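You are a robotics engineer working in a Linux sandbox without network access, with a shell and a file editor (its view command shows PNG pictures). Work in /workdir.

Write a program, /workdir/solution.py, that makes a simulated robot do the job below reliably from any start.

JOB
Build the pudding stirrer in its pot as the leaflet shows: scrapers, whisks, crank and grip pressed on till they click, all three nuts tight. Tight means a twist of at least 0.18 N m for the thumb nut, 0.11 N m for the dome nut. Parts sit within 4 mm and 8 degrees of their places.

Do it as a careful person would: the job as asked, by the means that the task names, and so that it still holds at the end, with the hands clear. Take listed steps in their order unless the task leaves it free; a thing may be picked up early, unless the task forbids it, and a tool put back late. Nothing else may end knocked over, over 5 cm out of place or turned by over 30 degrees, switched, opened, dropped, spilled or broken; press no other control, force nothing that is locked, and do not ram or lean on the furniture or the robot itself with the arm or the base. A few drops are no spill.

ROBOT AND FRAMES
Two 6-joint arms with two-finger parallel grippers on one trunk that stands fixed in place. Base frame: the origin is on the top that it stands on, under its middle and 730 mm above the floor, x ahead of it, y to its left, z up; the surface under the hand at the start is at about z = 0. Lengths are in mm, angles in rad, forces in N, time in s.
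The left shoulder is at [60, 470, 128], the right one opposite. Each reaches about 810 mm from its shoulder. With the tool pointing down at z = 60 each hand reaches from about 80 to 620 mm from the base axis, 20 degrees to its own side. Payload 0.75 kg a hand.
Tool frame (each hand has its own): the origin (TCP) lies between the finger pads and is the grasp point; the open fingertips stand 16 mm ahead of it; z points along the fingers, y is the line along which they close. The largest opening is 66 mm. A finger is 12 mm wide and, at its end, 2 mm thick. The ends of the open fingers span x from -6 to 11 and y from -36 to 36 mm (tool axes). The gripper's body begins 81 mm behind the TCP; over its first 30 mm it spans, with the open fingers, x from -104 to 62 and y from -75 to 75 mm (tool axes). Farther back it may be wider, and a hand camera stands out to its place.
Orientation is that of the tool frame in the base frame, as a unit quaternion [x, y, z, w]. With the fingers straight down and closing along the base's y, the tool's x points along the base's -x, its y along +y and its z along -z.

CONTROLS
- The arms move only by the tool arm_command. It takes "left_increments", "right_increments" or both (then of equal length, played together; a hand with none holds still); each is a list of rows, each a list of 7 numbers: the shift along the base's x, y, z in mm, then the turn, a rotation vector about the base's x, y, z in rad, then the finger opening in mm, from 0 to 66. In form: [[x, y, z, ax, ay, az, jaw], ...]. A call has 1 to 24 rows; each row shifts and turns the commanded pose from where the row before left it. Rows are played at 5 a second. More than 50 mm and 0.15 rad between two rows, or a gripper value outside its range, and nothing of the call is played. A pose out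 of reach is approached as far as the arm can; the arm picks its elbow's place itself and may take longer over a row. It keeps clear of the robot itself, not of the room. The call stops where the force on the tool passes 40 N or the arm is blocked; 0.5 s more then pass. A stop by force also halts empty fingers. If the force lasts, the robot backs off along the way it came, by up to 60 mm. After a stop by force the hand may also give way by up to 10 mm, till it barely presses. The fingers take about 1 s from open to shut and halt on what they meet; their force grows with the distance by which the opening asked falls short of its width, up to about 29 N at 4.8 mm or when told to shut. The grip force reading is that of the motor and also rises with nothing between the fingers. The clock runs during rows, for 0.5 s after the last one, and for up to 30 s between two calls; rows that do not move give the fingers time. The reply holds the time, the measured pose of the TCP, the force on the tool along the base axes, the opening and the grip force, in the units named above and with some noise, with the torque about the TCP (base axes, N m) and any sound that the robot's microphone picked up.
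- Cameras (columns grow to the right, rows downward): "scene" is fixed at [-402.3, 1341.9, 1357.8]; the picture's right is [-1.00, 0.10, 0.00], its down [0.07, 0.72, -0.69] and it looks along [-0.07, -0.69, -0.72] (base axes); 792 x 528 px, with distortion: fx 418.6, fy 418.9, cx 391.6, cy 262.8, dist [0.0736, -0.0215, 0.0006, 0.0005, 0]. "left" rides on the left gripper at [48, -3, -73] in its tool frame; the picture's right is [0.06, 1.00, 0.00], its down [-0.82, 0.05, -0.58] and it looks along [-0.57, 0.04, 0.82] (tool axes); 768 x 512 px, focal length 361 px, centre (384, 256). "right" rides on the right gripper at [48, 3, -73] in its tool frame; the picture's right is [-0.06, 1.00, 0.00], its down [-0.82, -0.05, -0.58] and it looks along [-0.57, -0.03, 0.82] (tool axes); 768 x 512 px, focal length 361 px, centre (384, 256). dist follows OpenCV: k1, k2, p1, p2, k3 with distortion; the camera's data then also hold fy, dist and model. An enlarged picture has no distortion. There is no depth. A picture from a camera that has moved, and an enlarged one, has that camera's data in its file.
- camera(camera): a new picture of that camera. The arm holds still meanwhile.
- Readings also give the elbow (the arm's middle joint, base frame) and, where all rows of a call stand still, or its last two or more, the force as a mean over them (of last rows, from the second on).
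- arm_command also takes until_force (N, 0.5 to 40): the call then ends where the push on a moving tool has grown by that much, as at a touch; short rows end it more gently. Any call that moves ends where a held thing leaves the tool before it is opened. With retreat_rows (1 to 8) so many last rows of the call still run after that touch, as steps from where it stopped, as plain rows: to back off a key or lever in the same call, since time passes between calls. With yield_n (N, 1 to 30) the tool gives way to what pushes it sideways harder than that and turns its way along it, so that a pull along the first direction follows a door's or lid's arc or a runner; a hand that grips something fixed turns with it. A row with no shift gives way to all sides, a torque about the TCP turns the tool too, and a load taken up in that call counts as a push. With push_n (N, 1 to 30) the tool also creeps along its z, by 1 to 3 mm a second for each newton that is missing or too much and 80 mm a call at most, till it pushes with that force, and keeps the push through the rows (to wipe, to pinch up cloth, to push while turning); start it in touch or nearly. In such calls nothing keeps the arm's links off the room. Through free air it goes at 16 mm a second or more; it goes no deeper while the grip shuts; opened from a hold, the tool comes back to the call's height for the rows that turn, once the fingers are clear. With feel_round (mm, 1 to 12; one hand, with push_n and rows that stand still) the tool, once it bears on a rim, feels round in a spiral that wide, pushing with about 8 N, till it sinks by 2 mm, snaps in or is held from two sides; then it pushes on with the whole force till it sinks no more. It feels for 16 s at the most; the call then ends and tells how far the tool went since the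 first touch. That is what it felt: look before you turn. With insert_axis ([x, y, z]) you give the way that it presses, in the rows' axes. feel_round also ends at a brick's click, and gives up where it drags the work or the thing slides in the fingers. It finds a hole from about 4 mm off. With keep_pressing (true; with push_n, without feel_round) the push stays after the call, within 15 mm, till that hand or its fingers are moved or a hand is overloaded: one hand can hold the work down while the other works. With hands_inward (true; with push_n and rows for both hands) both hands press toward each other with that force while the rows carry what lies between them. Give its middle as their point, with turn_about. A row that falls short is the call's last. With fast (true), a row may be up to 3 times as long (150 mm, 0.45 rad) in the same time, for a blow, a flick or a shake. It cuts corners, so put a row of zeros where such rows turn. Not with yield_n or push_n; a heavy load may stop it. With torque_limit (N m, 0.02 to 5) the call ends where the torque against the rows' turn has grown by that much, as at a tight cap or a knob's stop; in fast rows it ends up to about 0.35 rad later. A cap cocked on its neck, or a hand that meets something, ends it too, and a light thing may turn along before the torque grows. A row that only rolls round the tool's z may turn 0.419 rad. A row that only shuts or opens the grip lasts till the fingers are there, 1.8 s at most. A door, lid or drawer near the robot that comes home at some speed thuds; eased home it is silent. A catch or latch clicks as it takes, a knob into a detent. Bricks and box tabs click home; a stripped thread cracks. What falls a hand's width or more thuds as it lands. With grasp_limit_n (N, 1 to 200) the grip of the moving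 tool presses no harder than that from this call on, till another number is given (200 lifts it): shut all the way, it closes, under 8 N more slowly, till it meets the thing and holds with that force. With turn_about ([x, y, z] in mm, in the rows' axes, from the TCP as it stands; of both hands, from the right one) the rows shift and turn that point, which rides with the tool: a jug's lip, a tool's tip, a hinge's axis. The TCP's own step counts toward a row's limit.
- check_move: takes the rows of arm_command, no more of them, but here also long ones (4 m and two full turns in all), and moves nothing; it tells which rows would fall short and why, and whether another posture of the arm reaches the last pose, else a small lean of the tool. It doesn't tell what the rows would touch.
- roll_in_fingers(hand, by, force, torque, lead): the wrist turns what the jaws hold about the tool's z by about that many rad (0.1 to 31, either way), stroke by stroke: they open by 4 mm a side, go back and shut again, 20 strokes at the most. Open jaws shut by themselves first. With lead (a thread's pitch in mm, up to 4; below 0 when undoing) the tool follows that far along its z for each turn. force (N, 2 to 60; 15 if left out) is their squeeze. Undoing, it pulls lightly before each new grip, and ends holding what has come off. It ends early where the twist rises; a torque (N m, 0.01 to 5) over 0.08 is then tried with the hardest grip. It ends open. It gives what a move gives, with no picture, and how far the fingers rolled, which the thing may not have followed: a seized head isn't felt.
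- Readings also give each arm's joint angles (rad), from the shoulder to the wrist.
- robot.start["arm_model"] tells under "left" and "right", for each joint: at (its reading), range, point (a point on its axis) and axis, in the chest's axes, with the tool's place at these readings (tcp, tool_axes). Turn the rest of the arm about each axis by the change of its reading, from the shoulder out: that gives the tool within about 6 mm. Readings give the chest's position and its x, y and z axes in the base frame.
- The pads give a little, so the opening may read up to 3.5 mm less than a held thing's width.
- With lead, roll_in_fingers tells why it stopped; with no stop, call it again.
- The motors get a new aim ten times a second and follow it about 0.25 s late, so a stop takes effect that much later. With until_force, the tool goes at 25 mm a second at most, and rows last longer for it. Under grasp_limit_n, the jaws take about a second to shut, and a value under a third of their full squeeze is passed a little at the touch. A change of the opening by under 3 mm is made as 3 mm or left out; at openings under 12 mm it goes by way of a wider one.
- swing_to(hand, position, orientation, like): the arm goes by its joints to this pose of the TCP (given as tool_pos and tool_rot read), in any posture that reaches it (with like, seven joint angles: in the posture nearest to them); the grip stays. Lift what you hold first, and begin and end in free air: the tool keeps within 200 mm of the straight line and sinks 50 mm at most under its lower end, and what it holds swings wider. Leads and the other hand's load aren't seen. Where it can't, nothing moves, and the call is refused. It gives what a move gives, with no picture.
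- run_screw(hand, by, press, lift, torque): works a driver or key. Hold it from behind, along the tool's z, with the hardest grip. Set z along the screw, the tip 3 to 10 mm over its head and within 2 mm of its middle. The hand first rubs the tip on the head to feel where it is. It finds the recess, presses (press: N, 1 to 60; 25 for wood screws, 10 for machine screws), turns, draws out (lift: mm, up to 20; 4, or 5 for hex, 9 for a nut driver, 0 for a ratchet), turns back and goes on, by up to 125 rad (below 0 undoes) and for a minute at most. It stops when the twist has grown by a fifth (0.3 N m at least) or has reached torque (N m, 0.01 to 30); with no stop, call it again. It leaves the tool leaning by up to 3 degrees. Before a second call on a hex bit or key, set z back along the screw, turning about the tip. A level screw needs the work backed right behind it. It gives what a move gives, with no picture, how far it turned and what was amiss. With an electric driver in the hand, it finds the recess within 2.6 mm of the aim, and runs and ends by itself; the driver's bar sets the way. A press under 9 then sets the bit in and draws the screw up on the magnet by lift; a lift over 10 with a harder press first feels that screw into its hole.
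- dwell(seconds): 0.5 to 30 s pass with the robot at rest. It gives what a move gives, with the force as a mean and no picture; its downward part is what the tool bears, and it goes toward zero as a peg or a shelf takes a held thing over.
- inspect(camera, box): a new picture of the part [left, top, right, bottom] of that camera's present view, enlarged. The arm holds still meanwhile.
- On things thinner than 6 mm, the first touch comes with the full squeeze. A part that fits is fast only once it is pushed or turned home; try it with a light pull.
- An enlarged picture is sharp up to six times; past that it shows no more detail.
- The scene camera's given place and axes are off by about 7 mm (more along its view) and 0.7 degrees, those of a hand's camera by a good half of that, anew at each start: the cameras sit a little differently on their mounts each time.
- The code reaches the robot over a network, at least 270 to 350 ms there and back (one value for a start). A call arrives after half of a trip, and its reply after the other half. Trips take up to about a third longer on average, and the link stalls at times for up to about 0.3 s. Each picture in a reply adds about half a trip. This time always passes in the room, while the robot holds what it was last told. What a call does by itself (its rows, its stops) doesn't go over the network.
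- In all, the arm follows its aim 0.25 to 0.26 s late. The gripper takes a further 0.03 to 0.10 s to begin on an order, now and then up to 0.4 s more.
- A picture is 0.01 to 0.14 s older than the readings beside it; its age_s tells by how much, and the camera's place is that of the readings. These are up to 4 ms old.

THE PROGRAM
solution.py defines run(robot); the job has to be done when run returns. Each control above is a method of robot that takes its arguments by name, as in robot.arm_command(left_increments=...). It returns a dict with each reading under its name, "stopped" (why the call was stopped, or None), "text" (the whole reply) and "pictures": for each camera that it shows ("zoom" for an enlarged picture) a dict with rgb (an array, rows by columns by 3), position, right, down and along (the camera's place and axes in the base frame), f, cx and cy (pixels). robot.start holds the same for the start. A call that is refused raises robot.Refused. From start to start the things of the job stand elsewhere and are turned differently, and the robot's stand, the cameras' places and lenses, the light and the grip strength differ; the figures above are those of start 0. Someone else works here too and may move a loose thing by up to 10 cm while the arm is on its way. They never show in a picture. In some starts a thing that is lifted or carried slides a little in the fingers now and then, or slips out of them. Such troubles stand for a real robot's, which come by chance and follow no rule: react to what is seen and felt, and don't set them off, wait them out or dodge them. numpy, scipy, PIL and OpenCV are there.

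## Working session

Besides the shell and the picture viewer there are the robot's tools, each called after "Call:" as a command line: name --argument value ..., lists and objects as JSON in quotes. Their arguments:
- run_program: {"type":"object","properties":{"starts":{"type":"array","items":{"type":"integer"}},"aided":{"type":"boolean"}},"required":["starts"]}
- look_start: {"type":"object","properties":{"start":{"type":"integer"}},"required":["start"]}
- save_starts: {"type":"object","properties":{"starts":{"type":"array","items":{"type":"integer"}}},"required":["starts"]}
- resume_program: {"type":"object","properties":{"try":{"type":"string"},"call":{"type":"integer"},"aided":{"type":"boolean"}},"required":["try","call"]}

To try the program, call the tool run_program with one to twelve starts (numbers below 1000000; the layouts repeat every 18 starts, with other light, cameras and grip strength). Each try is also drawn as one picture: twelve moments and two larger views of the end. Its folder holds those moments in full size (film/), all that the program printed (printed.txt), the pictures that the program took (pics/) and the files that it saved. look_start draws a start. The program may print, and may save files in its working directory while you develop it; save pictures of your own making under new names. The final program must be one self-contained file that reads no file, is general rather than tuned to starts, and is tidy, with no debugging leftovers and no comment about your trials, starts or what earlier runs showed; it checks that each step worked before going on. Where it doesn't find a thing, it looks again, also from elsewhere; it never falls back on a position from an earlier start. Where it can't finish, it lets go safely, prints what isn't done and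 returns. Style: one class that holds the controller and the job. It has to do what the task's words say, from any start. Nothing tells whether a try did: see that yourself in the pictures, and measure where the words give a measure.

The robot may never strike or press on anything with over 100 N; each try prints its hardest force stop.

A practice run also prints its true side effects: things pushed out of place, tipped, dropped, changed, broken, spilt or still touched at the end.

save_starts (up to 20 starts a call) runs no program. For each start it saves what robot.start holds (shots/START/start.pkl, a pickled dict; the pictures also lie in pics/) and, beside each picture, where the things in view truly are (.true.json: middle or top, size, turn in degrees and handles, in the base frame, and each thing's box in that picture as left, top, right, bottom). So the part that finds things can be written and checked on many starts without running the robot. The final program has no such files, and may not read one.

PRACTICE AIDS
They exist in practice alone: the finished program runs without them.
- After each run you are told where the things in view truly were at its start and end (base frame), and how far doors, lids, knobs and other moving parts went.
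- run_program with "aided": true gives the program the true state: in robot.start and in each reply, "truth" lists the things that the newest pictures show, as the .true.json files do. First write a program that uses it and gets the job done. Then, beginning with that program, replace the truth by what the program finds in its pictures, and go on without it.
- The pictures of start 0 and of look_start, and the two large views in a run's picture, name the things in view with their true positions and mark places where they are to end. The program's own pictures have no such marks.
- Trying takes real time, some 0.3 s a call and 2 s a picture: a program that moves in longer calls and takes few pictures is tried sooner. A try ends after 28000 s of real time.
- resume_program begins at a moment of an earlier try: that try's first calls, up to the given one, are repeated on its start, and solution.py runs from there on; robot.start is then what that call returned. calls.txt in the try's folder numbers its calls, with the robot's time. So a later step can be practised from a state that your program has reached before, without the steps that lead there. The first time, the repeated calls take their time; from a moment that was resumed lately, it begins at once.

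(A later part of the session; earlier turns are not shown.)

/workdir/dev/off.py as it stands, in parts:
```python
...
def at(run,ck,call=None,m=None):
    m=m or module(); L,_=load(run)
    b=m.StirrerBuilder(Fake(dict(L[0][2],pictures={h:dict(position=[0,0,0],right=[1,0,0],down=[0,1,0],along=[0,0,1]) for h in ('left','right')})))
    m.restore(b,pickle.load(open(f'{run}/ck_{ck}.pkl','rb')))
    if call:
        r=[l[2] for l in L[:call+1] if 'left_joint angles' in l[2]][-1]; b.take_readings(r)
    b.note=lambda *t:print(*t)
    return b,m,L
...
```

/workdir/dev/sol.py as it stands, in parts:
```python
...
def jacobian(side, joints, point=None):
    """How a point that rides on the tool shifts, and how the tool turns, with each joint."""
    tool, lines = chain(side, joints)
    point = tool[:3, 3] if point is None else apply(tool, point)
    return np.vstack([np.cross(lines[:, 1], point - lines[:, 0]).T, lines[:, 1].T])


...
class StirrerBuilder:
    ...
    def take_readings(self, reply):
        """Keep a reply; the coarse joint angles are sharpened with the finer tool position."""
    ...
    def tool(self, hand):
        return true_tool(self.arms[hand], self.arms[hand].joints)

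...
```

```bash
cd /workdir; grep -v "    fit\|  settle\|CHECKPOINT" runs/034_start4/out.txt | cut -c1-190 | awk '!/roll (left|right) 0.03/ || NR%3==0' | head -150
```

```text
[458 1002s] === STEP 7 bush
[478 1042s]   choose_grasp bush . -> (right,T[ 284.8 -470.9  30. ],39.70) lean 1 
[483 1052s]   take_hold right bush -> None w 17.8 span 32.0 
[485 1054s]   plan_hand_over right . -> (T[360.  0. 190.],T[-3.2 3.2 27.8],50)  
[497 1080s]   take_hold left bush -> None w 30.1 span 32.0 
[502 1088s]   fetch bush . -> (left,T[0. 0. 1.]) lean 1 31s
[513 1111s]   lower left T[198.3 -8.4 105. ] -> -0.49 [ 0.97 -0.17 -0.49] [] 
[516 1117s]   lower left T[197.6 -10.2 83. ] -> -0.71 [ 0.2   0.68 -0.71] [] 
[526 1142s]   sits_right bush T[197.6 -10.2 83. ] 2.00 -> True [ 1.44 -0.19 -0.59] 
[526 1142s]   sits_right bush T[197.6 -10.2 83. ] 2.00 -> True [ 1.44 -0.19 -0.59] 
[526 1142s] done 66s real
[526 1142s] === STEP 8 thumb nut
[540 1174s]   choose_grasp thumb nut . -> (left,T[327.5 233.8 28.3],46.60) lean 1 
[545 1187s]   take_hold left thumb nut -> None w 25.2 span 26.6 
[547 1189s]   fetch thumb nut . -> (left,T[-103.5  0.  92. ]) lean 1 15s
[560 1210s]   lower left T[193.8 94.8 94.3] -> 5.12 [1.45 0.44 5.12] ['stopped in row 2 (left hand): the force on the tool changed by as much as w'] 
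[569 1227s]   sits_right thumb nut T[193.8 94.8 94.3] 10.00 -> True [-0.96  1.03  4.  ] 
[569 1227s]   sits_right thumb nut T[193.8 94.8 94.3] 10.00 -> True [-0.96  1.03  4.  ] 
[594 1295s]   roll left 5.40 True tw 0.00 j6 -2.69 [195.38  94.32 117.95] []
[603 1322s]   roll left 5.40 True tw -0.01 j6 -2.69 [194.84  94.9  116.65] []
[614 1353s]   roll left 5.40 True tw 0.02 j6 -2.70 [195.78  94.19 116.89] []
[624 1381s]   roll left 5.40 True tw 0.03 j6 -2.70 [195.59  94.01 114.94] []
[633 1409s]   roll left 5.40 True tw 0.08 j6 -2.70 [195.29  94.47 114.07] []
[644 1452s]   roll left 5.40 True tw 0.01 j6 -2.70 [196.43  93.07 113.24] []
[657 1498s]   roll left 5.40 True tw 0.05 j6 -2.69 [195.31  94.35 113.84] []
[666 1520s]   roll left 5.40 False tw -0.07 j6 2.19 [194.48  93.11 112.61] ['stopped in row 10 (left hand): the torque grew by the amount asked; the com']
[668 1522s]   roll left 0.20 True tw 0.01 j6 2.00 [193.77  92.63 112.64] []
[677 1535s]   roll left 0.03 True tw 0.14 j6 1.92 [198.27  97.58 112.26] []
[680 1538s]   roll left 0.03 True tw 0.04 j6 1.83 [198.89  97.6  111.95] []
[683 1541s]   roll left 0.03 True tw 0.22 j6 1.75 [199.18  97.27 111.93] []
[686 1544s]   roll left 0.03 True tw 0.30 j6 1.67 [199.65  97.14 111.92] []
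[689 1548s]   pull_tight left thumb nut 0.18 -> True  18s
[691 1551s] done 184s real
[691 1551s] === STEP 9 thumb nut
[706 1587s]   choose_grasp thumb nut . -> (left,T[144.2 200.7 18.7],46.60) lean 26 
[713 1602s]   take_hold left thumb nut -> None w 25.9 span 26.6 
[715 1604s]   fetch thumb nut . -> (left,T[103.5  0.  92. ]) lean 25 15s
[731 1634s]   lower left T[ 199.8 -112.  93.2] -> 12.80 [-1.53 -0.7  12.8 ] ['stopped in row 3 (left hand): the force on the tool changed by as much as w'] 
[732 1652s]   feel_home left T[ 199.8 -112.  93.2] 8 -> 10.10 [-3.1  -1.34 10.1 ] ['the left tool went since the first touch: [-1.5, 2.3, -0.2]'] 14s
[732 1652s] TROUBLE the thumb nut does not go down onto its seat ['put_on', 'thread_on', 'slide_on', 'slide_down']
[735 1663s]   draw_back -> None  
[741 1677s]   fetch thumb nut . -> (left,T[103.5  0.  92. ]) lean 25 
[758 1712s]   lower left T[ 199.8 -112.4  93.7] -> 4.91 [ 0.97 -0.76  4.91] ['stopped in row 2 (left hand): the force on the tool changed by as much as w'] 
[769 1740s]   sits_right thumb nut T[ 199.8 -112.4  93.7] 10.00 -> True [-0.02 -0.11  5.12] 
[769 1740s]   sits_right thumb nut T[ 199.8 -112.4  93.7] 10.00 -> True [-0.02 -0.11  5.12] 
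[793 1798s]   roll right 5.40 True tw -0.02 j6 2.67 [ 199.9  -110.46  116.6 ] []
[802 1826s]   roll right 5.40 True tw -0.01 j6 2.69 [ 202.64 -108.16  114.24] []
[812 1857s]   roll right 5.40 True tw 0.03 j6 2.71 [ 203.15 -110.08  113.38] []
[816 1867s] TROUBLE the thumb nut is not where it should be ['tighten_thumb_nut', 'tighten', 'regrip']
[820 1881s]   draw_back -> None  
[843 1936s]   roll right 5.40 True tw -0.01 j6 2.68 [ 177.87 -116.02  114.64] []
[856 1981s]   roll right 5.40 True tw -0.00 j6 2.70 [ 177.68 -114.3   114.05] []
[868 2024s]   roll right 5.40 True tw 0.01 j6 2.71 [ 177.88 -114.22  112.52] []
[881 2066s]   roll right 5.40 True tw 0.00 j6 2.70 [ 178.02 -113.41  112.87] []
[891 2091s]   roll right 5.40 False tw -0.08 j6 -1.98 [ 181.76 -115.44  113.3 ] ['stopped in row 13 (right hand): the torque grew by the amount asked; the co']
[900 2104s]   roll right 0.03 True tw -0.00 j6 -1.96 [ 176.31 -116.38  113.94] []
[903 2107s]   roll right 0.03 True tw 0.18 j6 -1.90 [ 176.18 -116.28  113.65] []
[906 2110s]   roll right 0.03 True tw 0.23 j6 -1.82 [ 175.87 -116.16  113.63] []
[909 2113s]   roll right 0.03 True tw 0.29 j6 -1.74 [ 175.74 -116.07  113.62] []
[912 2116s]   pull_tight right thumb nut 0.18 -> True  15s
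[914 2119s] done 314s real
[914 2119s] === STEP 10 lid
[928 2148s] SEARCH paddle [([191.0, -16.0, 66.0], -93.0, 0)]
[947 2190s]   choose_grasp lid . -> (right,T[ 419.1 -275.5  37.1],41.98) lean 1 
[956 2208s]   take_hold right lid -> None w 20.7 span 22.0 
[958 2210s]   fetch lid . -> (right,T[-0. -1. 74.5]) lean 1 12s
[966 2224s]   lower right T[187.3 -11.6 76.6] -> 0.58 [-0.11 -0.54  0.58] [] 
[975 2240s]   sits_right lid T[187.3 -11.6 76.6] 2.00 -> True [ 1.4  -1.54  0.02] 
[975 2240s]   sits_right lid T[187.3 -11.6 76.6] 2.00 -> True [ 1.4  -1.54  0.02] 
[975 2240s] done 48s real
[975 2240s] === STEP 11 lid
[989 2274s]   choose_grasp lid . -> (right,T[ 406.1 -416.9  37.1],41.99) lean 1 
[1000 2296s]   take_hold right lid -> None w 20.7 span 22.0 
[1002 2298s]   fetch lid . -> (right,T[ 0.  1. 74.5]) lean 1 16s
[1009 2310s]   lower right T[189.5 -11.3 76.1] -> -0.34 [ 0.36  0.97 -0.34] [] 
[1017 2325s]   sits_right lid T[189.5 -11.3 76.1] 2.00 -> True [-1.41  0.39 -0.06] 
[1017 2325s]   sits_right lid T[189.5 -11.3 76.1] 2.00 -> True [-1.41  0.39 -0.06] 
[1017 2325s] done 33s real
[1017 2325s] === STEP 12 crank
[1030 2354s]   choose_grasp crank . -> (right,T[ 291.1 -257.5  29.2],44.00) lean 1 
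[1038 2369s]   take_hold right crank -> None w 22.1 span 24.0 
[1040 2371s]   fetch crank . -> (right,T[ 0.  0. 97.2]) lean 2 13s
[1051 2391s]   lower right T[187.9 -12.4 102. ] -> 2.46 [-0.6  -0.3   2.46] ['stopped in row 2 (right hand): the force on the tool changed by as much as '] 
[1059 2404s]   sits_right crank T[187.9 -12.4 102. ] 5.00 -> True [0.89 0.88 3.42] 
[1059 2404s]   sits_right crank T[187.9 -12.4 102. ] 5.00 -> True [0.89 0.88 3.42] 
[1084 2460s]   press_home crank -> None  22s
[1084 2460s] done 57s real
[1084 2460s] === STEP 13 dome nut
[1098 2497s]   choose_grasp dome nut . -> (right,T[ 175.7 -407.6  28.2],45.60) lean 9 
[1108 2513s]   take_hold right dome nut -> None w 23.9 span 25.6 
[1110 2515s]   plan_hand_over right . -> (T[360.  0. 190.],T[ 0.  0. 18.5],44)  
[1119 2532s]   take_hold left dome nut -> None w 24.8 span 25.6 
[1124 2542s]   fetch dome nut . -> (left,T[ 0.  0. 13.3]) lean 0 28s
[1137 2566s]   lower left T[189.4 -14.2 117.1] -> 8.56 [0.56 2.65 8.56] ['stopped in row 3 (left hand): the force on the tool changed by as much as w'] 
[1147 2590s]   sits_right dome nut T[189.4 -14.2 117.1] 12.00 -> False [0.18 4.19 7.4 ] 
[1153 2602s]   sits_right dome nut T[189.4 -10.8 116.9] 12.00 -> True [-0.94  1.02  7.63] 
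[1183 2672s]   roll left 5.40 True tw 0.01 j6 -2.68 [189.53 -11.96 141.25] []
[1194 2703s]   roll left 5.40 True tw 0.04 j6 -2.70 [190.41 -12.56 142.86] []
[1205 2732s]   roll left 5.40 True tw 0.05 j6 -2.70 [190.87 -12.93 139.95] []
[1216 2763s]   roll left 5.40 True tw 0.03 j6 -2.70 [190.46 -12.33 138.18] []
[1227 2794s]   roll left 5.40 True tw 0.05 j6 -2.68 [191.18 -13.31 138.39] []
[1236 2820s]   roll left 5.40 True tw 0.00 j6 -2.70 [191.76 -13.94 137.27] []
[1249 2863s]   roll left 5.40 False tw -0.23 j6 -2.57 [191.44 -13.29 138.2 ] ['stopped in row 19 (left hand): the torque grew by the amount asked; the com']
[1260 2884s]   roll left 0.03 True tw 0.25 j6 1.95 [193.26 -10.64 135.93] []
[1262 2886s]   pull_tight left dome nut 0.11 -> True  30s
[1268 2899s] done 357s real
[1268 2899s] === STEP 14 grip
[1282 2936s]   choose_grasp grip . -> (right,T[ 106.2 -234.8  24.5],41.99) lean 5 
[1288 2949s]   take_hold right grip -> None w 20.9 span 22.0 
[1290 2951s]   plan_hand_over right . -> (T[360.  0. 190.],T[-0.6 -2.1 44.7],45)  
[1302 2978s]   take_hold left grip -> None w 25.0 span 26.9 
[1307 2987s]   fetch grip . -> (left,T[59.  0.  7.8]) lean 11 40s
[1323 3012s]   lower left T[186.2 -70.4 110.9] -> 1.22 [-1.45 -0.16  1.22] [] 10s
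[1324 3015s]   clip_on left . T[186.2 -70.4 110.9] -> None True [ 1.17 -5.35  0.17] ['heard: snap'] 26s
[1326 3018s] done 78s real
[1326 3018s] === STEP 15 crank's turn
[1379 3129s] done 63s real
[1381 3134s] TRUTH [('pot', 192, -15, 52, -96, 0), ('paddle', 191, -17, 66, -95, 0), ('lid', 139, -9, 86, 84, 0), ('lid', 244, -18, 86, -96, 0), ('bridge', 191, -16, 86, 84, 0), ('bush', 191
```

```bash
cd /workdir && awk -F'[[ ]' '($2>=769 && $2<=835)' runs/034_start4/out.txt | cut -c1-200; echo ...; awk -F'[[ ]' '($2>=1160 && $2<=1268)' runs/034_start4/out.txt | cut -c1-200;  awk -F'[[ ]' '($2>=1307)' runs/034_start4/out.txt | cut -c1-200
```

```text
[769 1740s]     fit thumb nut [68, 69, 70] 0.72 at [ 199.81 -112.35   98.79] d [-0.76  0.78  0.21] r [  0.5   1.9 -34.1] tilt 0.9 yaw 125.2
[769 1740s]   sits_right thumb nut T[ 199.8 -112.4  93.7] 10.00 -> True [-0.02 -0.11  5.12] 
[769 1740s]   sits_right thumb nut T[ 199.8 -112.4  93.7] 10.00 -> True [-0.02 -0.11  5.12] 
[775 1753s]     fit group [71, 72, 73] 0.50 at [196.39  -8.61   1.95] d [-0.66 -0.05 -0.23] r [-0.1  0.4 -0.5] tilt 0.4 yaw -88.6
[782 1768s]     fit thumb nut [74, 75, 76] 0.65 at [ 199.55 -112.35   98.79] d [1.1  0.06 0.12] r [-0.3  0.5  3.3] tilt 1.5 yaw 128.0
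[787 1780s]     fit thumb nut [77] 0.68 at [ 200.04 -111.48   99.82] d [0.49 0.87 1.02] r [ 0.  0. -0.] tilt 0.0 yaw 0.0
[790 1786s]   settle right T[ 200. -111.5 119.3] [ 4.5  0.  11. ] 0.80 0.80 4 -> 0.64  
[793 1798s]   roll right 5.40 True tw -0.02 j6 2.67 [ 199.9  -110.46  116.6 ] []
[797 1809s]     fit thumb nut [78] 0.70 at [ 201.06 -111.6    99.01] d [ 1.03 -0.12 -0.81] r [0. 0. 0.] tilt 0.0 yaw 0.0
[799 1813s]   settle right T[ 201.1 -111.6 118.5] [ 4.5  0.  11. ] 0.80 0.80 4 -> 0.65  
[802 1826s]   roll right 5.40 True tw -0.01 j6 2.69 [ 202.64 -108.16  114.24] []
[806 1837s]     fit thumb nut [79] 0.71 at [ 203.92 -110.86   98.07] d [ 2.87  0.73 -0.94] r [ 0.1  0.1 -0. ] tilt 0.1 yaw -0.0
[809 1843s]   settle right T[ 203.9 -110.9 117.6] [ 4.5  0.  11. ] 0.80 0.80 4 -> 0.73  
[812 1857s]   roll right 5.40 True tw 0.03 j6 2.71 [ 203.15 -110.08  113.38] []
[816 1867s]     fit thumb nut [80] 0.29 at [ 199.91 -111.33   98.9 ] d [-4.   -0.47  0.84] r [-0.   0.1  0. ] tilt 0.1 yaw -0.0
[816 1867s] TROUBLE the thumb nut is not where it should be ['tighten_thumb_nut', 'tighten', 'regrip']
[820 1881s]   draw_back -> None  
[826 1894s]     fit group [81, 82, 83] 0.44 at [188.19 -12.51   2.45] d [-7.81 -3.91  0.5 ] r [ 0.   0.4 -5. ] tilt 0.3 yaw -93.6
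[832 1907s]     fit thumb nut [84, 85, 86] 0.70 at [ 178.32 -116.32   96.62] d [-9.04 -1.22 -1.89] r [0.  0.8 7.4] tilt 1.3 yaw 2.4
...
[1165 2626s]     fit dome nut [174, 175, 176] 0.51 at [187.79 -10.77 125.43] d [-0.38 -0.17  0.6 ] r [-0.3 -1.   0.1] tilt 10.2 yaw -0.5
[1168 2636s]     fit group [177] 0.61 at [189.89 -11.43 104.94] d [ 0.98 -0.57  0.73] r [ 0.6  0.8 -0.3] tilt 1.5 yaw -93.0
[1172 2644s]   settle right T[191.5 -78.9 135. ] [ 4.5  0.  11. ] -> 0.66  
[1178 2656s]     fit dome nut [178] 0.77 at [189.79 -12.29 125.24] d [ 2.01 -1.51 -0.19] r [-0.   0.1  0. ] tilt 0.1 yaw 0.0
[1180 2660s]   settle left T[189.8 -12.3 144.7] [ 4.5  0.  11. ] 0.80 0.80 4 -> 0.16  
[1183 2672s]   roll left 5.40 True tw 0.01 j6 -2.68 [189.53 -11.96 141.25] []
[1187 2682s]     fit dome nut [179] 0.75 at [189.88 -12.37 124.05] d [ 0.1  -0.09 -1.19] r [0. 0. 0.] tilt 0.0 yaw 0.0
[1191 2691s]   settle left T[189.9 -12.4 143.6] [ 4.5  0.  11. ] 0.80 0.80 4 -> 0.72  
[1194 2703s]   roll left 5.40 True tw 0.04 j6 -2.70 [190.41 -12.56 142.86] []
[1198 2713s]     fit dome nut [180] 0.74 at [189.93 -12.69 123.1 ] d [ 0.05 -0.31 -0.95] r [-0.  0.  0.] tilt 0.1 yaw 0.0
[1202 2722s]   settle left T[189.9 -12.7 142.6] [ 4.5  0.  11. ] 0.80 0.80 4 -> 0.31  
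[1205 2732s]   roll left 5.40 True tw 0.05 j6 -2.70 [190.87 -12.93 139.95] []
[1209 2743s]     fit dome nut [181] 0.77 at [190.12 -12.89 122.06] d [ 0.19 -0.19 -1.04] r [-0.1 -0.  -0. ] tilt 0.1 yaw -0.0
[1213 2751s]   settle left T[190.1 -12.9 141.6] [ 4.5  0.  11. ] 0.80 0.80 4 -> 0.70  9s
[1216 2763s]   roll left 5.40 True tw 0.03 j6 -2.70 [190.46 -12.33 138.18] []
[1220 2773s]     fit dome nut [182] 0.78 at [190.08 -12.82 121.1 ] d [-0.02  0.09 -0.97] r [-0.1  0.1 -0. ] tilt 0.2 yaw -0.0
[1224 2782s]   settle left T[190.1 -12.8 140.6] [ 4.5  0.  11. ] 0.80 0.80 4 -> 0.78  10s
[1227 2794s]   roll left 5.40 True tw 0.05 j6 -2.68 [191.18 -13.31 138.39] []
[1231 2804s]     fit dome nut [183] 0.74 at [190.67 -12.82 119.98] d [ 0.6   0.   -1.11] r [0.  0.1 0. ] tilt 0.1 yaw 0.0
[1233 2809s]   settle left T[190.7 -12.8 139.5] [ 4.5  0.  11. ] 0.80 0.80 4 -> 0.68  
[1236 2820s]   roll left 5.40 True tw 0.00 j6 -2.70 [191.76 -13.94 137.27] []
[1240 2831s]     fit dome nut [184] 0.73 at [190.75 -12.92 118.79] d [ 0.07 -0.09 -1.19] r [-0.1 -0.  -0. ] tilt 0.1 yaw -0.0
[1244 2839s]   settle left T[190.7 -12.9 138.3] [ 4.5  0.  11. ] 0.80 0.80 4 -> 0.58  8s
[1249 2863s]   roll left 5.40 False tw -0.23 j6 -2.57 [191.44 -13.29 138.2 ] ['stopped in row 19 (left hand): the torque grew by the amount asked; the com']
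[1253 2872s]     fit dome nut [185] 0.79 at [190.32 -12.25 117.47] d [-0.42  0.68 -1.33] r [-0.  0. -0.] tilt 0.1 yaw -0.0
[1257 2880s]   settle left T[193.3 -9.6 137. ] [ 4.5  0.  11. ] 0.80 0.80 4 -> 0.83  10s
[1259 2883s]   roll left 0.03 True tw 0.20 j6 1.97 [193.17 -10.56 135.92] []
[1260 2884s]   roll left 0.03 True tw 0.25 j6 1.95 [193.26 -10.64 135.93] []
[1261 2885s]   roll left 0.03 True tw 0.26 j6 1.92 [193.17 -10.68 135.93] []
[1262 2886s]   pull_tight left dome nut 0.11 -> True  30s
[1268 2899s] done 357s real
[1268 2899s] CHECKPOINT s14 call 1268
[1268 2899s] === STEP 14 grip
[1307 2987s]   fetch grip . -> (left,T[59.  0.  7.8]) lean 11 40s
[1309 2990s]     fit group [199] 0.87 at [190.91 -11.7  103.27] d [ 0.66 -0.12  0.01] r [-0.2  0.9 -0.3] tilt 0.6 yaw -94.3
[1310 2990s]     fit grip [200] 0.82 at [184.81 -70.77 160.59] d [0.2  0.13 0.97] r [ 0.1  0.2 -0.3] tilt 1.1 yaw 19.3
[1317 3004s]   settle left T[185.5 -72.1 187.2] [10.57  0.39 45.14] -> 0.34  
[1318 3004s]     fit grip [201] 0.84 at [186.6  -69.64 140.43] d [-0.05  0.03  0.14] r [-0.   0.1  0. ] tilt 0.5 yaw 18.7
[1323 3012s]   lower left T[186.2 -70.4 110.9] -> 1.22 [-1.45 -0.16  1.22] [] 10s
[1324 3015s]   clip_on left . T[186.2 -70.4 110.9] -> None True [ 1.17 -5.35  0.17] ['heard: snap'] 26s
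[1326 3018s] done 78s real
[1326 3018s] CHECKPOINT s15 call 1326
[1326 3018s] === STEP 15 crank's turn
[1333 3036s]     fit group [202, 203, 204] 0.51 at [189.8  -10.93   1.33] d [ 0.13 -0.17  0.1 ] r [ 0.  -0.2 -0. ] tilt 1.1 yaw -96.2
[1339 3048s]     fit group [205, 206, 207] 0.42 at [188.96 -12.5  104.47] d [-0.78 -0.94  0.89] r [0.3 0.4 0.7] tilt 0.5 yaw -93.3
[1341 3052s]     fit group [208] 0.64 at [188.24 -12.9  105.82] d [-0.58 -0.63  1.08] r [ 0.5 -0.1  0.4] tilt 1.0 yaw -92.9
[1343 3056s]   settle right T[186.8 -65.4 154.7] [ 4.5  0.  11. ] -> 0.73  
[1353 3076s]     fit group [209, 210, 211] 0.51 at [189.42 -11.41   1.48] d [-0.2  -0.44  0.15] r [-0.   0.2  0.1] tilt 0.9 yaw -96.1
[1359 3088s]     fit group [212, 213, 214] 0.44 at [188.71 -13.4  104.97] d [ 1.33 -0.77  0.14] r [0.4 0.1 2.8] tilt 0.9 yaw -93.2
[1361 3093s]     fit group [215] 0.62 at [188.7  -14.29 106.05] d [-0.06 -0.97  0.99] r [ 0.2 -0.4  0.3] tilt 1.0 yaw -93.0
[1363 3097s]   settle right T[186.8 -66.6 154.9] [ 4.5  0.  11. ] -> 0.22  
[1373 3116s]     fit group [216, 217, 218] 0.53 at [189.66 -11.49   1.07] d [ 0.03 -0.17 -0.41] r [ 0.1 -0.2 -0.2] tilt 1.1 yaw -96.2
[1379 3129s]     fit group [219, 220, 221] 0.44 at [188.37 -13.59 104.89] d [0.92 0.02 0.41] r [-0.1  0.3  1.9] tilt 0.9 yaw -94.4
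[1379 3129s] done 63s real
[1381 3134s] TRUTH [('pot', 192, -15, 52, -96, 0), ('paddle', 191, -17, 66, -95, 0), ('lid', 139, -9, 86, 84, 0), ('lid', 244, -18, 86, -96, 0), ('bridge', 191, -16, 86, 84, 0), ('bush', 191, -17, 92,
```

```bash
cd /workdir && cat > dev/trace.py <<'E'
"""trace.py run ck n0 first last hand: tool poses of calls"""
import sys; sys.path.insert(0,'/workdir/dev')
from off import *
run,ck,n0,a,c,h=sys.argv[1:7]; n0,a,c=int(n0),int(a),int(c)
b,m,L=at(run,ck)
for i in range(a,c+1):
    n,kw,r,_=L[i-n0]
    if 'left_joint angles' not in r: print(i,n); continue
    b.take_readings(r); T=b.tool(h); rows=np.array(kw.get(h+'_increments',[[0]*7]))
    print(i,len(rows),rows[:,:6].sum(0),rows[-1,6],'| tcp',T[:3,3],'ax',T[:3,2],'j6 %.2f'%b.arms[h].joints[5],'w',b.arms[h].width,'F',b.arms[h].force,'T',r[h+'_ft_torque'],(r['stopped'] or '')[:40])
E
python3 dev/trace.py runs/034_start4 s9 458 787 820 right
```

```text
787 inspect
788 6 [ 2.95  1.01  4.47 -0.02  0.02 -0.01] 41.0 | tcp [ 202.32 -111.11  125.39] ax [ 0.    0.02 -1.  ] j6 -2.71 w 41.8 F [ 0.3 -0.2  0.5] T [0.15, 0.04, -0.06] 
789 6 [-2.2  -0.34 -6.   -0.02  0.   -0.  ] 41.0 | tcp [ 198.95 -111.39  121.93] ax [-0.  0. -1.] j6 -2.70 w 41.8 F [-0.2 -0.6  2.4] T [-0.12, 0.13, -0.06] 
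790 6 [ 0.52 -0.01 -1.25 -0.   -0.    0.  ] 41.0 | tcp [ 200.7  -111.4   118.84] ax [-0.  0. -1.] j6 -2.70 w 41.8 F [-0.2  2.1  1.8] T [-0.17, 0.17, -0.05] 
791 1 [0. 0. 0. 0. 0. 0.] 0.0 | tcp [ 201.1  -111.92  118.51] ax [ 0. -0. -1.] j6 -2.70 w 25.7 F [ 1.5 -1.7  3.6] T [-0.04, 0.15, -0.03] 
792 24 [-0.01  0.01 -0.55  0.32 -0.11 -3.31] 0.0 | tcp [ 197.39 -114.91  117.64] ax [-0.04 -0.05 -1.  ] j6 0.59 w 25.6 F [-1.8 -5.2  0.6] T [-0.16, 0.06, 0.06] 
793 15 [-0.01  0.01 -0.35  0.2  -0.07 -2.07] 0.0 | tcp [ 199.9  -110.46  116.6 ] ax [-0.03 -0.   -1.  ] j6 2.67 w 25.4 F [1.3 6.7 3.9] T [-0.19, 0.11, -0.04] 
794 1 [0. 0. 0. 0. 0. 0.] 41.0 | tcp [ 199.55 -112.01  115.16] ax [-0.03 -0.01 -1.  ] j6 2.68 w 41.2 F [2.2 6.1 1.1] T [-0.16, 0.13, -0.03] 
795 24 [ 0.    0.    0.   -0.32  0.11  3.29] 41.0 | tcp [ 199.43 -113.13  116.58] ax [-0.01 -0.05 -1.  ] j6 -0.60 w 41.2 F [-0.8 -2.9 -0.7] T [0.14, 0.01, -0.04] 
796 15 [ 0.    0.    0.   -0.2   0.07  2.06] 41.0 | tcp [ 197.65 -112.06  112.21] ax [-0.   -0.02 -1.  ] j6 -2.67 w 41.2 F [ 2.5  7.  -0.4] T [-0.09, -0.07, 0.04] 
797 inspect
798 6 [ 3.32  0.43  6.23  0.02 -0.    0.  ] 41.0 | tcp [ 202.45 -112.36  127.24] ax [ 0.01  0.03 -1.  ] j6 -2.69 w 41.2 F [0.9 0.7 2.7] T [-0.17, 0.14, -0.04] 
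799 6 [-1.36  0.78 -8.66 -0.02  0.   -0.  ] 41.0 | tcp [ 201.62 -111.16  117.97] ax [-0. -0. -1.] j6 -2.69 w 41.2 F [0.1 0.3 3.3] T [-0.15, 0.14, -0.06] 
800 1 [0. 0. 0. 0. 0. 0.] 0.0 | tcp [ 201.86 -111.24  116.68] ax [-0. -0. -1.] j6 -2.68 w 25.6 F [-0.1  1.8  5.6] T [-0.12, 0.2, -0.03] 
801 24 [-0.01  0.01 -0.55  0.31 -0.13 -3.31] 0.0 | tcp [ 198.02 -114.83  115.54] ax [-0.05 -0.06 -1.  ] j6 0.62 w 25.4 F [-4.1 -6.6  7.6] T [-0.13, 0.24, 0.03] 
802 15 [-0.01  0.01 -0.35  0.2  -0.08 -2.07] 0.0 | tcp [ 202.64 -108.16  114.24] ax [-0.02  0.   -1.  ] j6 2.69 w 25.0 F [3.5 7.8 1.7] T [-0.07, 0.15, -0.02] 
803 1 [0. 0. 0. 0. 0. 0.] 41.0 | tcp [ 202.29 -108.87  113.78] ax [-0.02  0.   -1.  ] j6 2.69 w 41.0 F [0.8 3.5 0.4] T [0.14, -0.15, 0.06] 
804 24 [ 0.    0.    0.   -0.31  0.13  3.3 ] 41.0 | tcp [ 202.27 -111.07  112.94] ax [-0.01 -0.05 -1.  ] j6 -0.59 w 41.0 F [1.7 2.3 1.4] T [-0.03, 0.11, -0.03] 
805 15 [ 0.    0.    0.   -0.2   0.08  2.06] 41.0 | tcp [ 203.62 -111.41  110.47] ax [-0.   -0.02 -1.  ] j6 -2.66 w 41.0 F [2.7 9.1 0.2] T [-0.12, 0.08, -0.04] 
806 inspect
807 6 [ 0.29  0.56  7.03  0.02 -0.    0.  ] 41.0 | tcp [ 202.33 -109.8   125.5 ] ax [ 0.    0.02 -1.  ] j6 -2.68 w 41.0 F [0.3 0.5 3.5] T [-0.15, 0.15, -0.05] 
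808 6 [ 1.56 -1.04 -7.8  -0.02 -0.   -0.01] 41.0 | tcp [ 204.2  -111.99  117.7 ] ax [ 0. -0. -1.] j6 -2.67 w 41.0 F [1.4 0.7 3.1] T [-0.19, 0.11, -0.03] 
809 6 [-0.17  0.56 -0.09  0.    0.    0.  ] 41.0 | tcp [ 204.05 -110.15  117.05] ax [ 0. -0. -1.] j6 -2.67 w 41.0 F [ 0.  -0.6  3.7] T [-0.13, 0.11, -0.02] 
810 1 [0. 0. 0. 0. 0. 0.] 0.0 | tcp [ 204.08 -111.15  115.42] ax [ 0.   -0.01 -1.  ] j6 -2.67 w 25.7 F [-1.  -4.2  0.8] T [0.24, -0.06, 0.02] 
811 24 [-0.01  0.01 -0.55  0.32 -0.12 -3.31] 0.0 | tcp [ 201.58 -113.36  114.3 ] ax [-0.04 -0.05 -1.  ] j6 0.63 w 25.4 F [-3.2 -6.   6.7] T [-0.09, 0.18, 0.06] 
812 15 [-0.01  0.01 -0.35  0.2  -0.08 -2.07] 0.0 | tcp [ 203.15 -110.08  113.38] ax [-0.03 -0.   -1.  ] j6 2.71 w 25.4 F [0.9 2.7 7. ] T [-0.22, 0.24, 0.0] 
813 1 [0. 0. 0. 0. 0. 0.] 41.0 | tcp [ 203.65 -109.66  113.13] ax [-0.02 -0.   -1.  ] j6 2.71 w 41.2 F [1.  2.4 1.5] T [-0.16, 0.11, -0.06] 
814 24 [ 0.    0.    0.   -0.32  0.12  3.31] 41.0 | tcp [ 203.85 -111.81  112.03] ax [-0.01 -0.05 -1.  ] j6 -0.59 w 41.2 F [-0.4  0.3 -0.5] T [0.16, 0.03, -0.01] 
815 15 [ 0.    0.    0.   -0.2   0.08  2.07] 41.0 | tcp [ 215.   -113.39  108.25] ax [ 0.01 -0.02 -1.  ] j6 -2.66 w 40.9 F [8.  9.4 0.9] T [-0.15, -0.16, -0.11] 
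816 inspect
817 1 [0. 0. 0. 0. 0. 0.] 40.9 | tcp [ 214.89 -113.47  108.23] ax [ 0.01 -0.02 -1.  ] j6 -2.66 w 41.0 F [ 6.8  7.1 -1. ] T [0.05, -0.18, -0.06] 
818 5 [ 0.11  2.81 58.01  0.03 -0.02 -0.02] 40.9 | tcp [ 204.45 -109.22  159.92] ax [ 0.   -0.01 -1.  ] j6 -2.67 w 41.2 F [ 1.4  1.6 -3.5] T [0.13, -0.13, 0.02] 
819 24 [  80.53 -179.79   70.47    0.17   -0.09   -2.1 ] 40.9 | tcp [ 284.54 -277.85  240.27] ax [ 0.   -0.04 -1.  ] j6 -1.05 w 41.2 F [4.7 4.3 1.4] T [0.2, -0.09, 0.02] 
820 18 [ -22.64 -124.64   33.49    0.1    -0.12   -1.57] 40.9 | tcp [ 264.83 -397.32  276.79] ax [-0.03 -0.02 -1.  ] j6 0.16 w 41.2 F [4.8 2.  2. ] T [0.16, -0.15, 0.06] 
```

```bash
cd /workdir && cat > /tmp/t.py <<'E'
import sys; sys.path.insert(0,'/workdir/dev')
from off import *
b,m,L=at('runs/034_start4','s9')
R=[]
for i in range(2,len(L)):
    n,kw,r,_=L[i]
    if n!='arm_command' or r['stopped'] or len(kw)>2 or set(kw)&{'push_n'}: continue
    j=i-1
    while 'left_joint angles' not in L[j][2]: j-=1
    h='left' if 'left_increments' in kw else 'right'; a=b.arms[h]; rows=np.array(kw[h+'_increments'])
    b.take_readings(L[j][2]); q0=a.joints.copy(); t0=m.jacobian(a.side,q0).T@np.r_[np.array(L[j][2][h+'_wrist_force'])/1000,L[j][2][h+'_ft_torque']]
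    b.take_readings(r); q1=a.joints.copy(); t1=m.jacobian(a.side,q1).T@np.r_[np.array(r[h+'_wrist_force'])/1000,r[h+'_ft_torque']]
    if np.abs(rows[:,:3].sum(0)).max()>40 or np.abs(rows[:,3:6].sum(0)).max()>.1: continue
    dc=np.linalg.solve(m.jacobian(a.side,(q0+q1)/2),rows[:,:6].sum(0))
    R.append((i,dc-(q1-q0),t1-t0,a.force))
    if a.force[2]>14: print(i+458,h,(dc-(q1-q0))*1000,t1-t0,(t1-t0)/(dc-(q1-q0)),a.force)
D=np.array([r[1] for r in R]); T=np.array([r[2] for r in R])
for k in range(6): print(k,(D[:,k]@T[:,k])/(D[:,k]@D[:,k]),np.corrcoef(D[:,k],T[:,k])[0,1],D[:,k].std()*1000)
E
python3 /tmp/t.py
```

```text
1324 left [-1.05 25.36 16.53  0.32  6.09 -2.87] [ 0.26 -9.36 -7.4  -0.02 -2.35  0.05] [-252.25 -369.2  -447.95  -59.8  -386.41  -18.86] [-0.1 -4.6 24.1]
0 1.4235207756896353 0.01007909810131472 3.044094720484181
1 -40.425729750592076 -0.28314210440027526 9.39569699230273
2 -105.87438774073605 -0.44251210770763033 7.22746988951395
3 -9.995186933256807 -0.16395110462484677 3.2145556553541677
4 16.893063494647016 0.11279943078962998 7.714116573507006
5 -6.355281034113376 -0.7416808389006374 8.74562219362055
```

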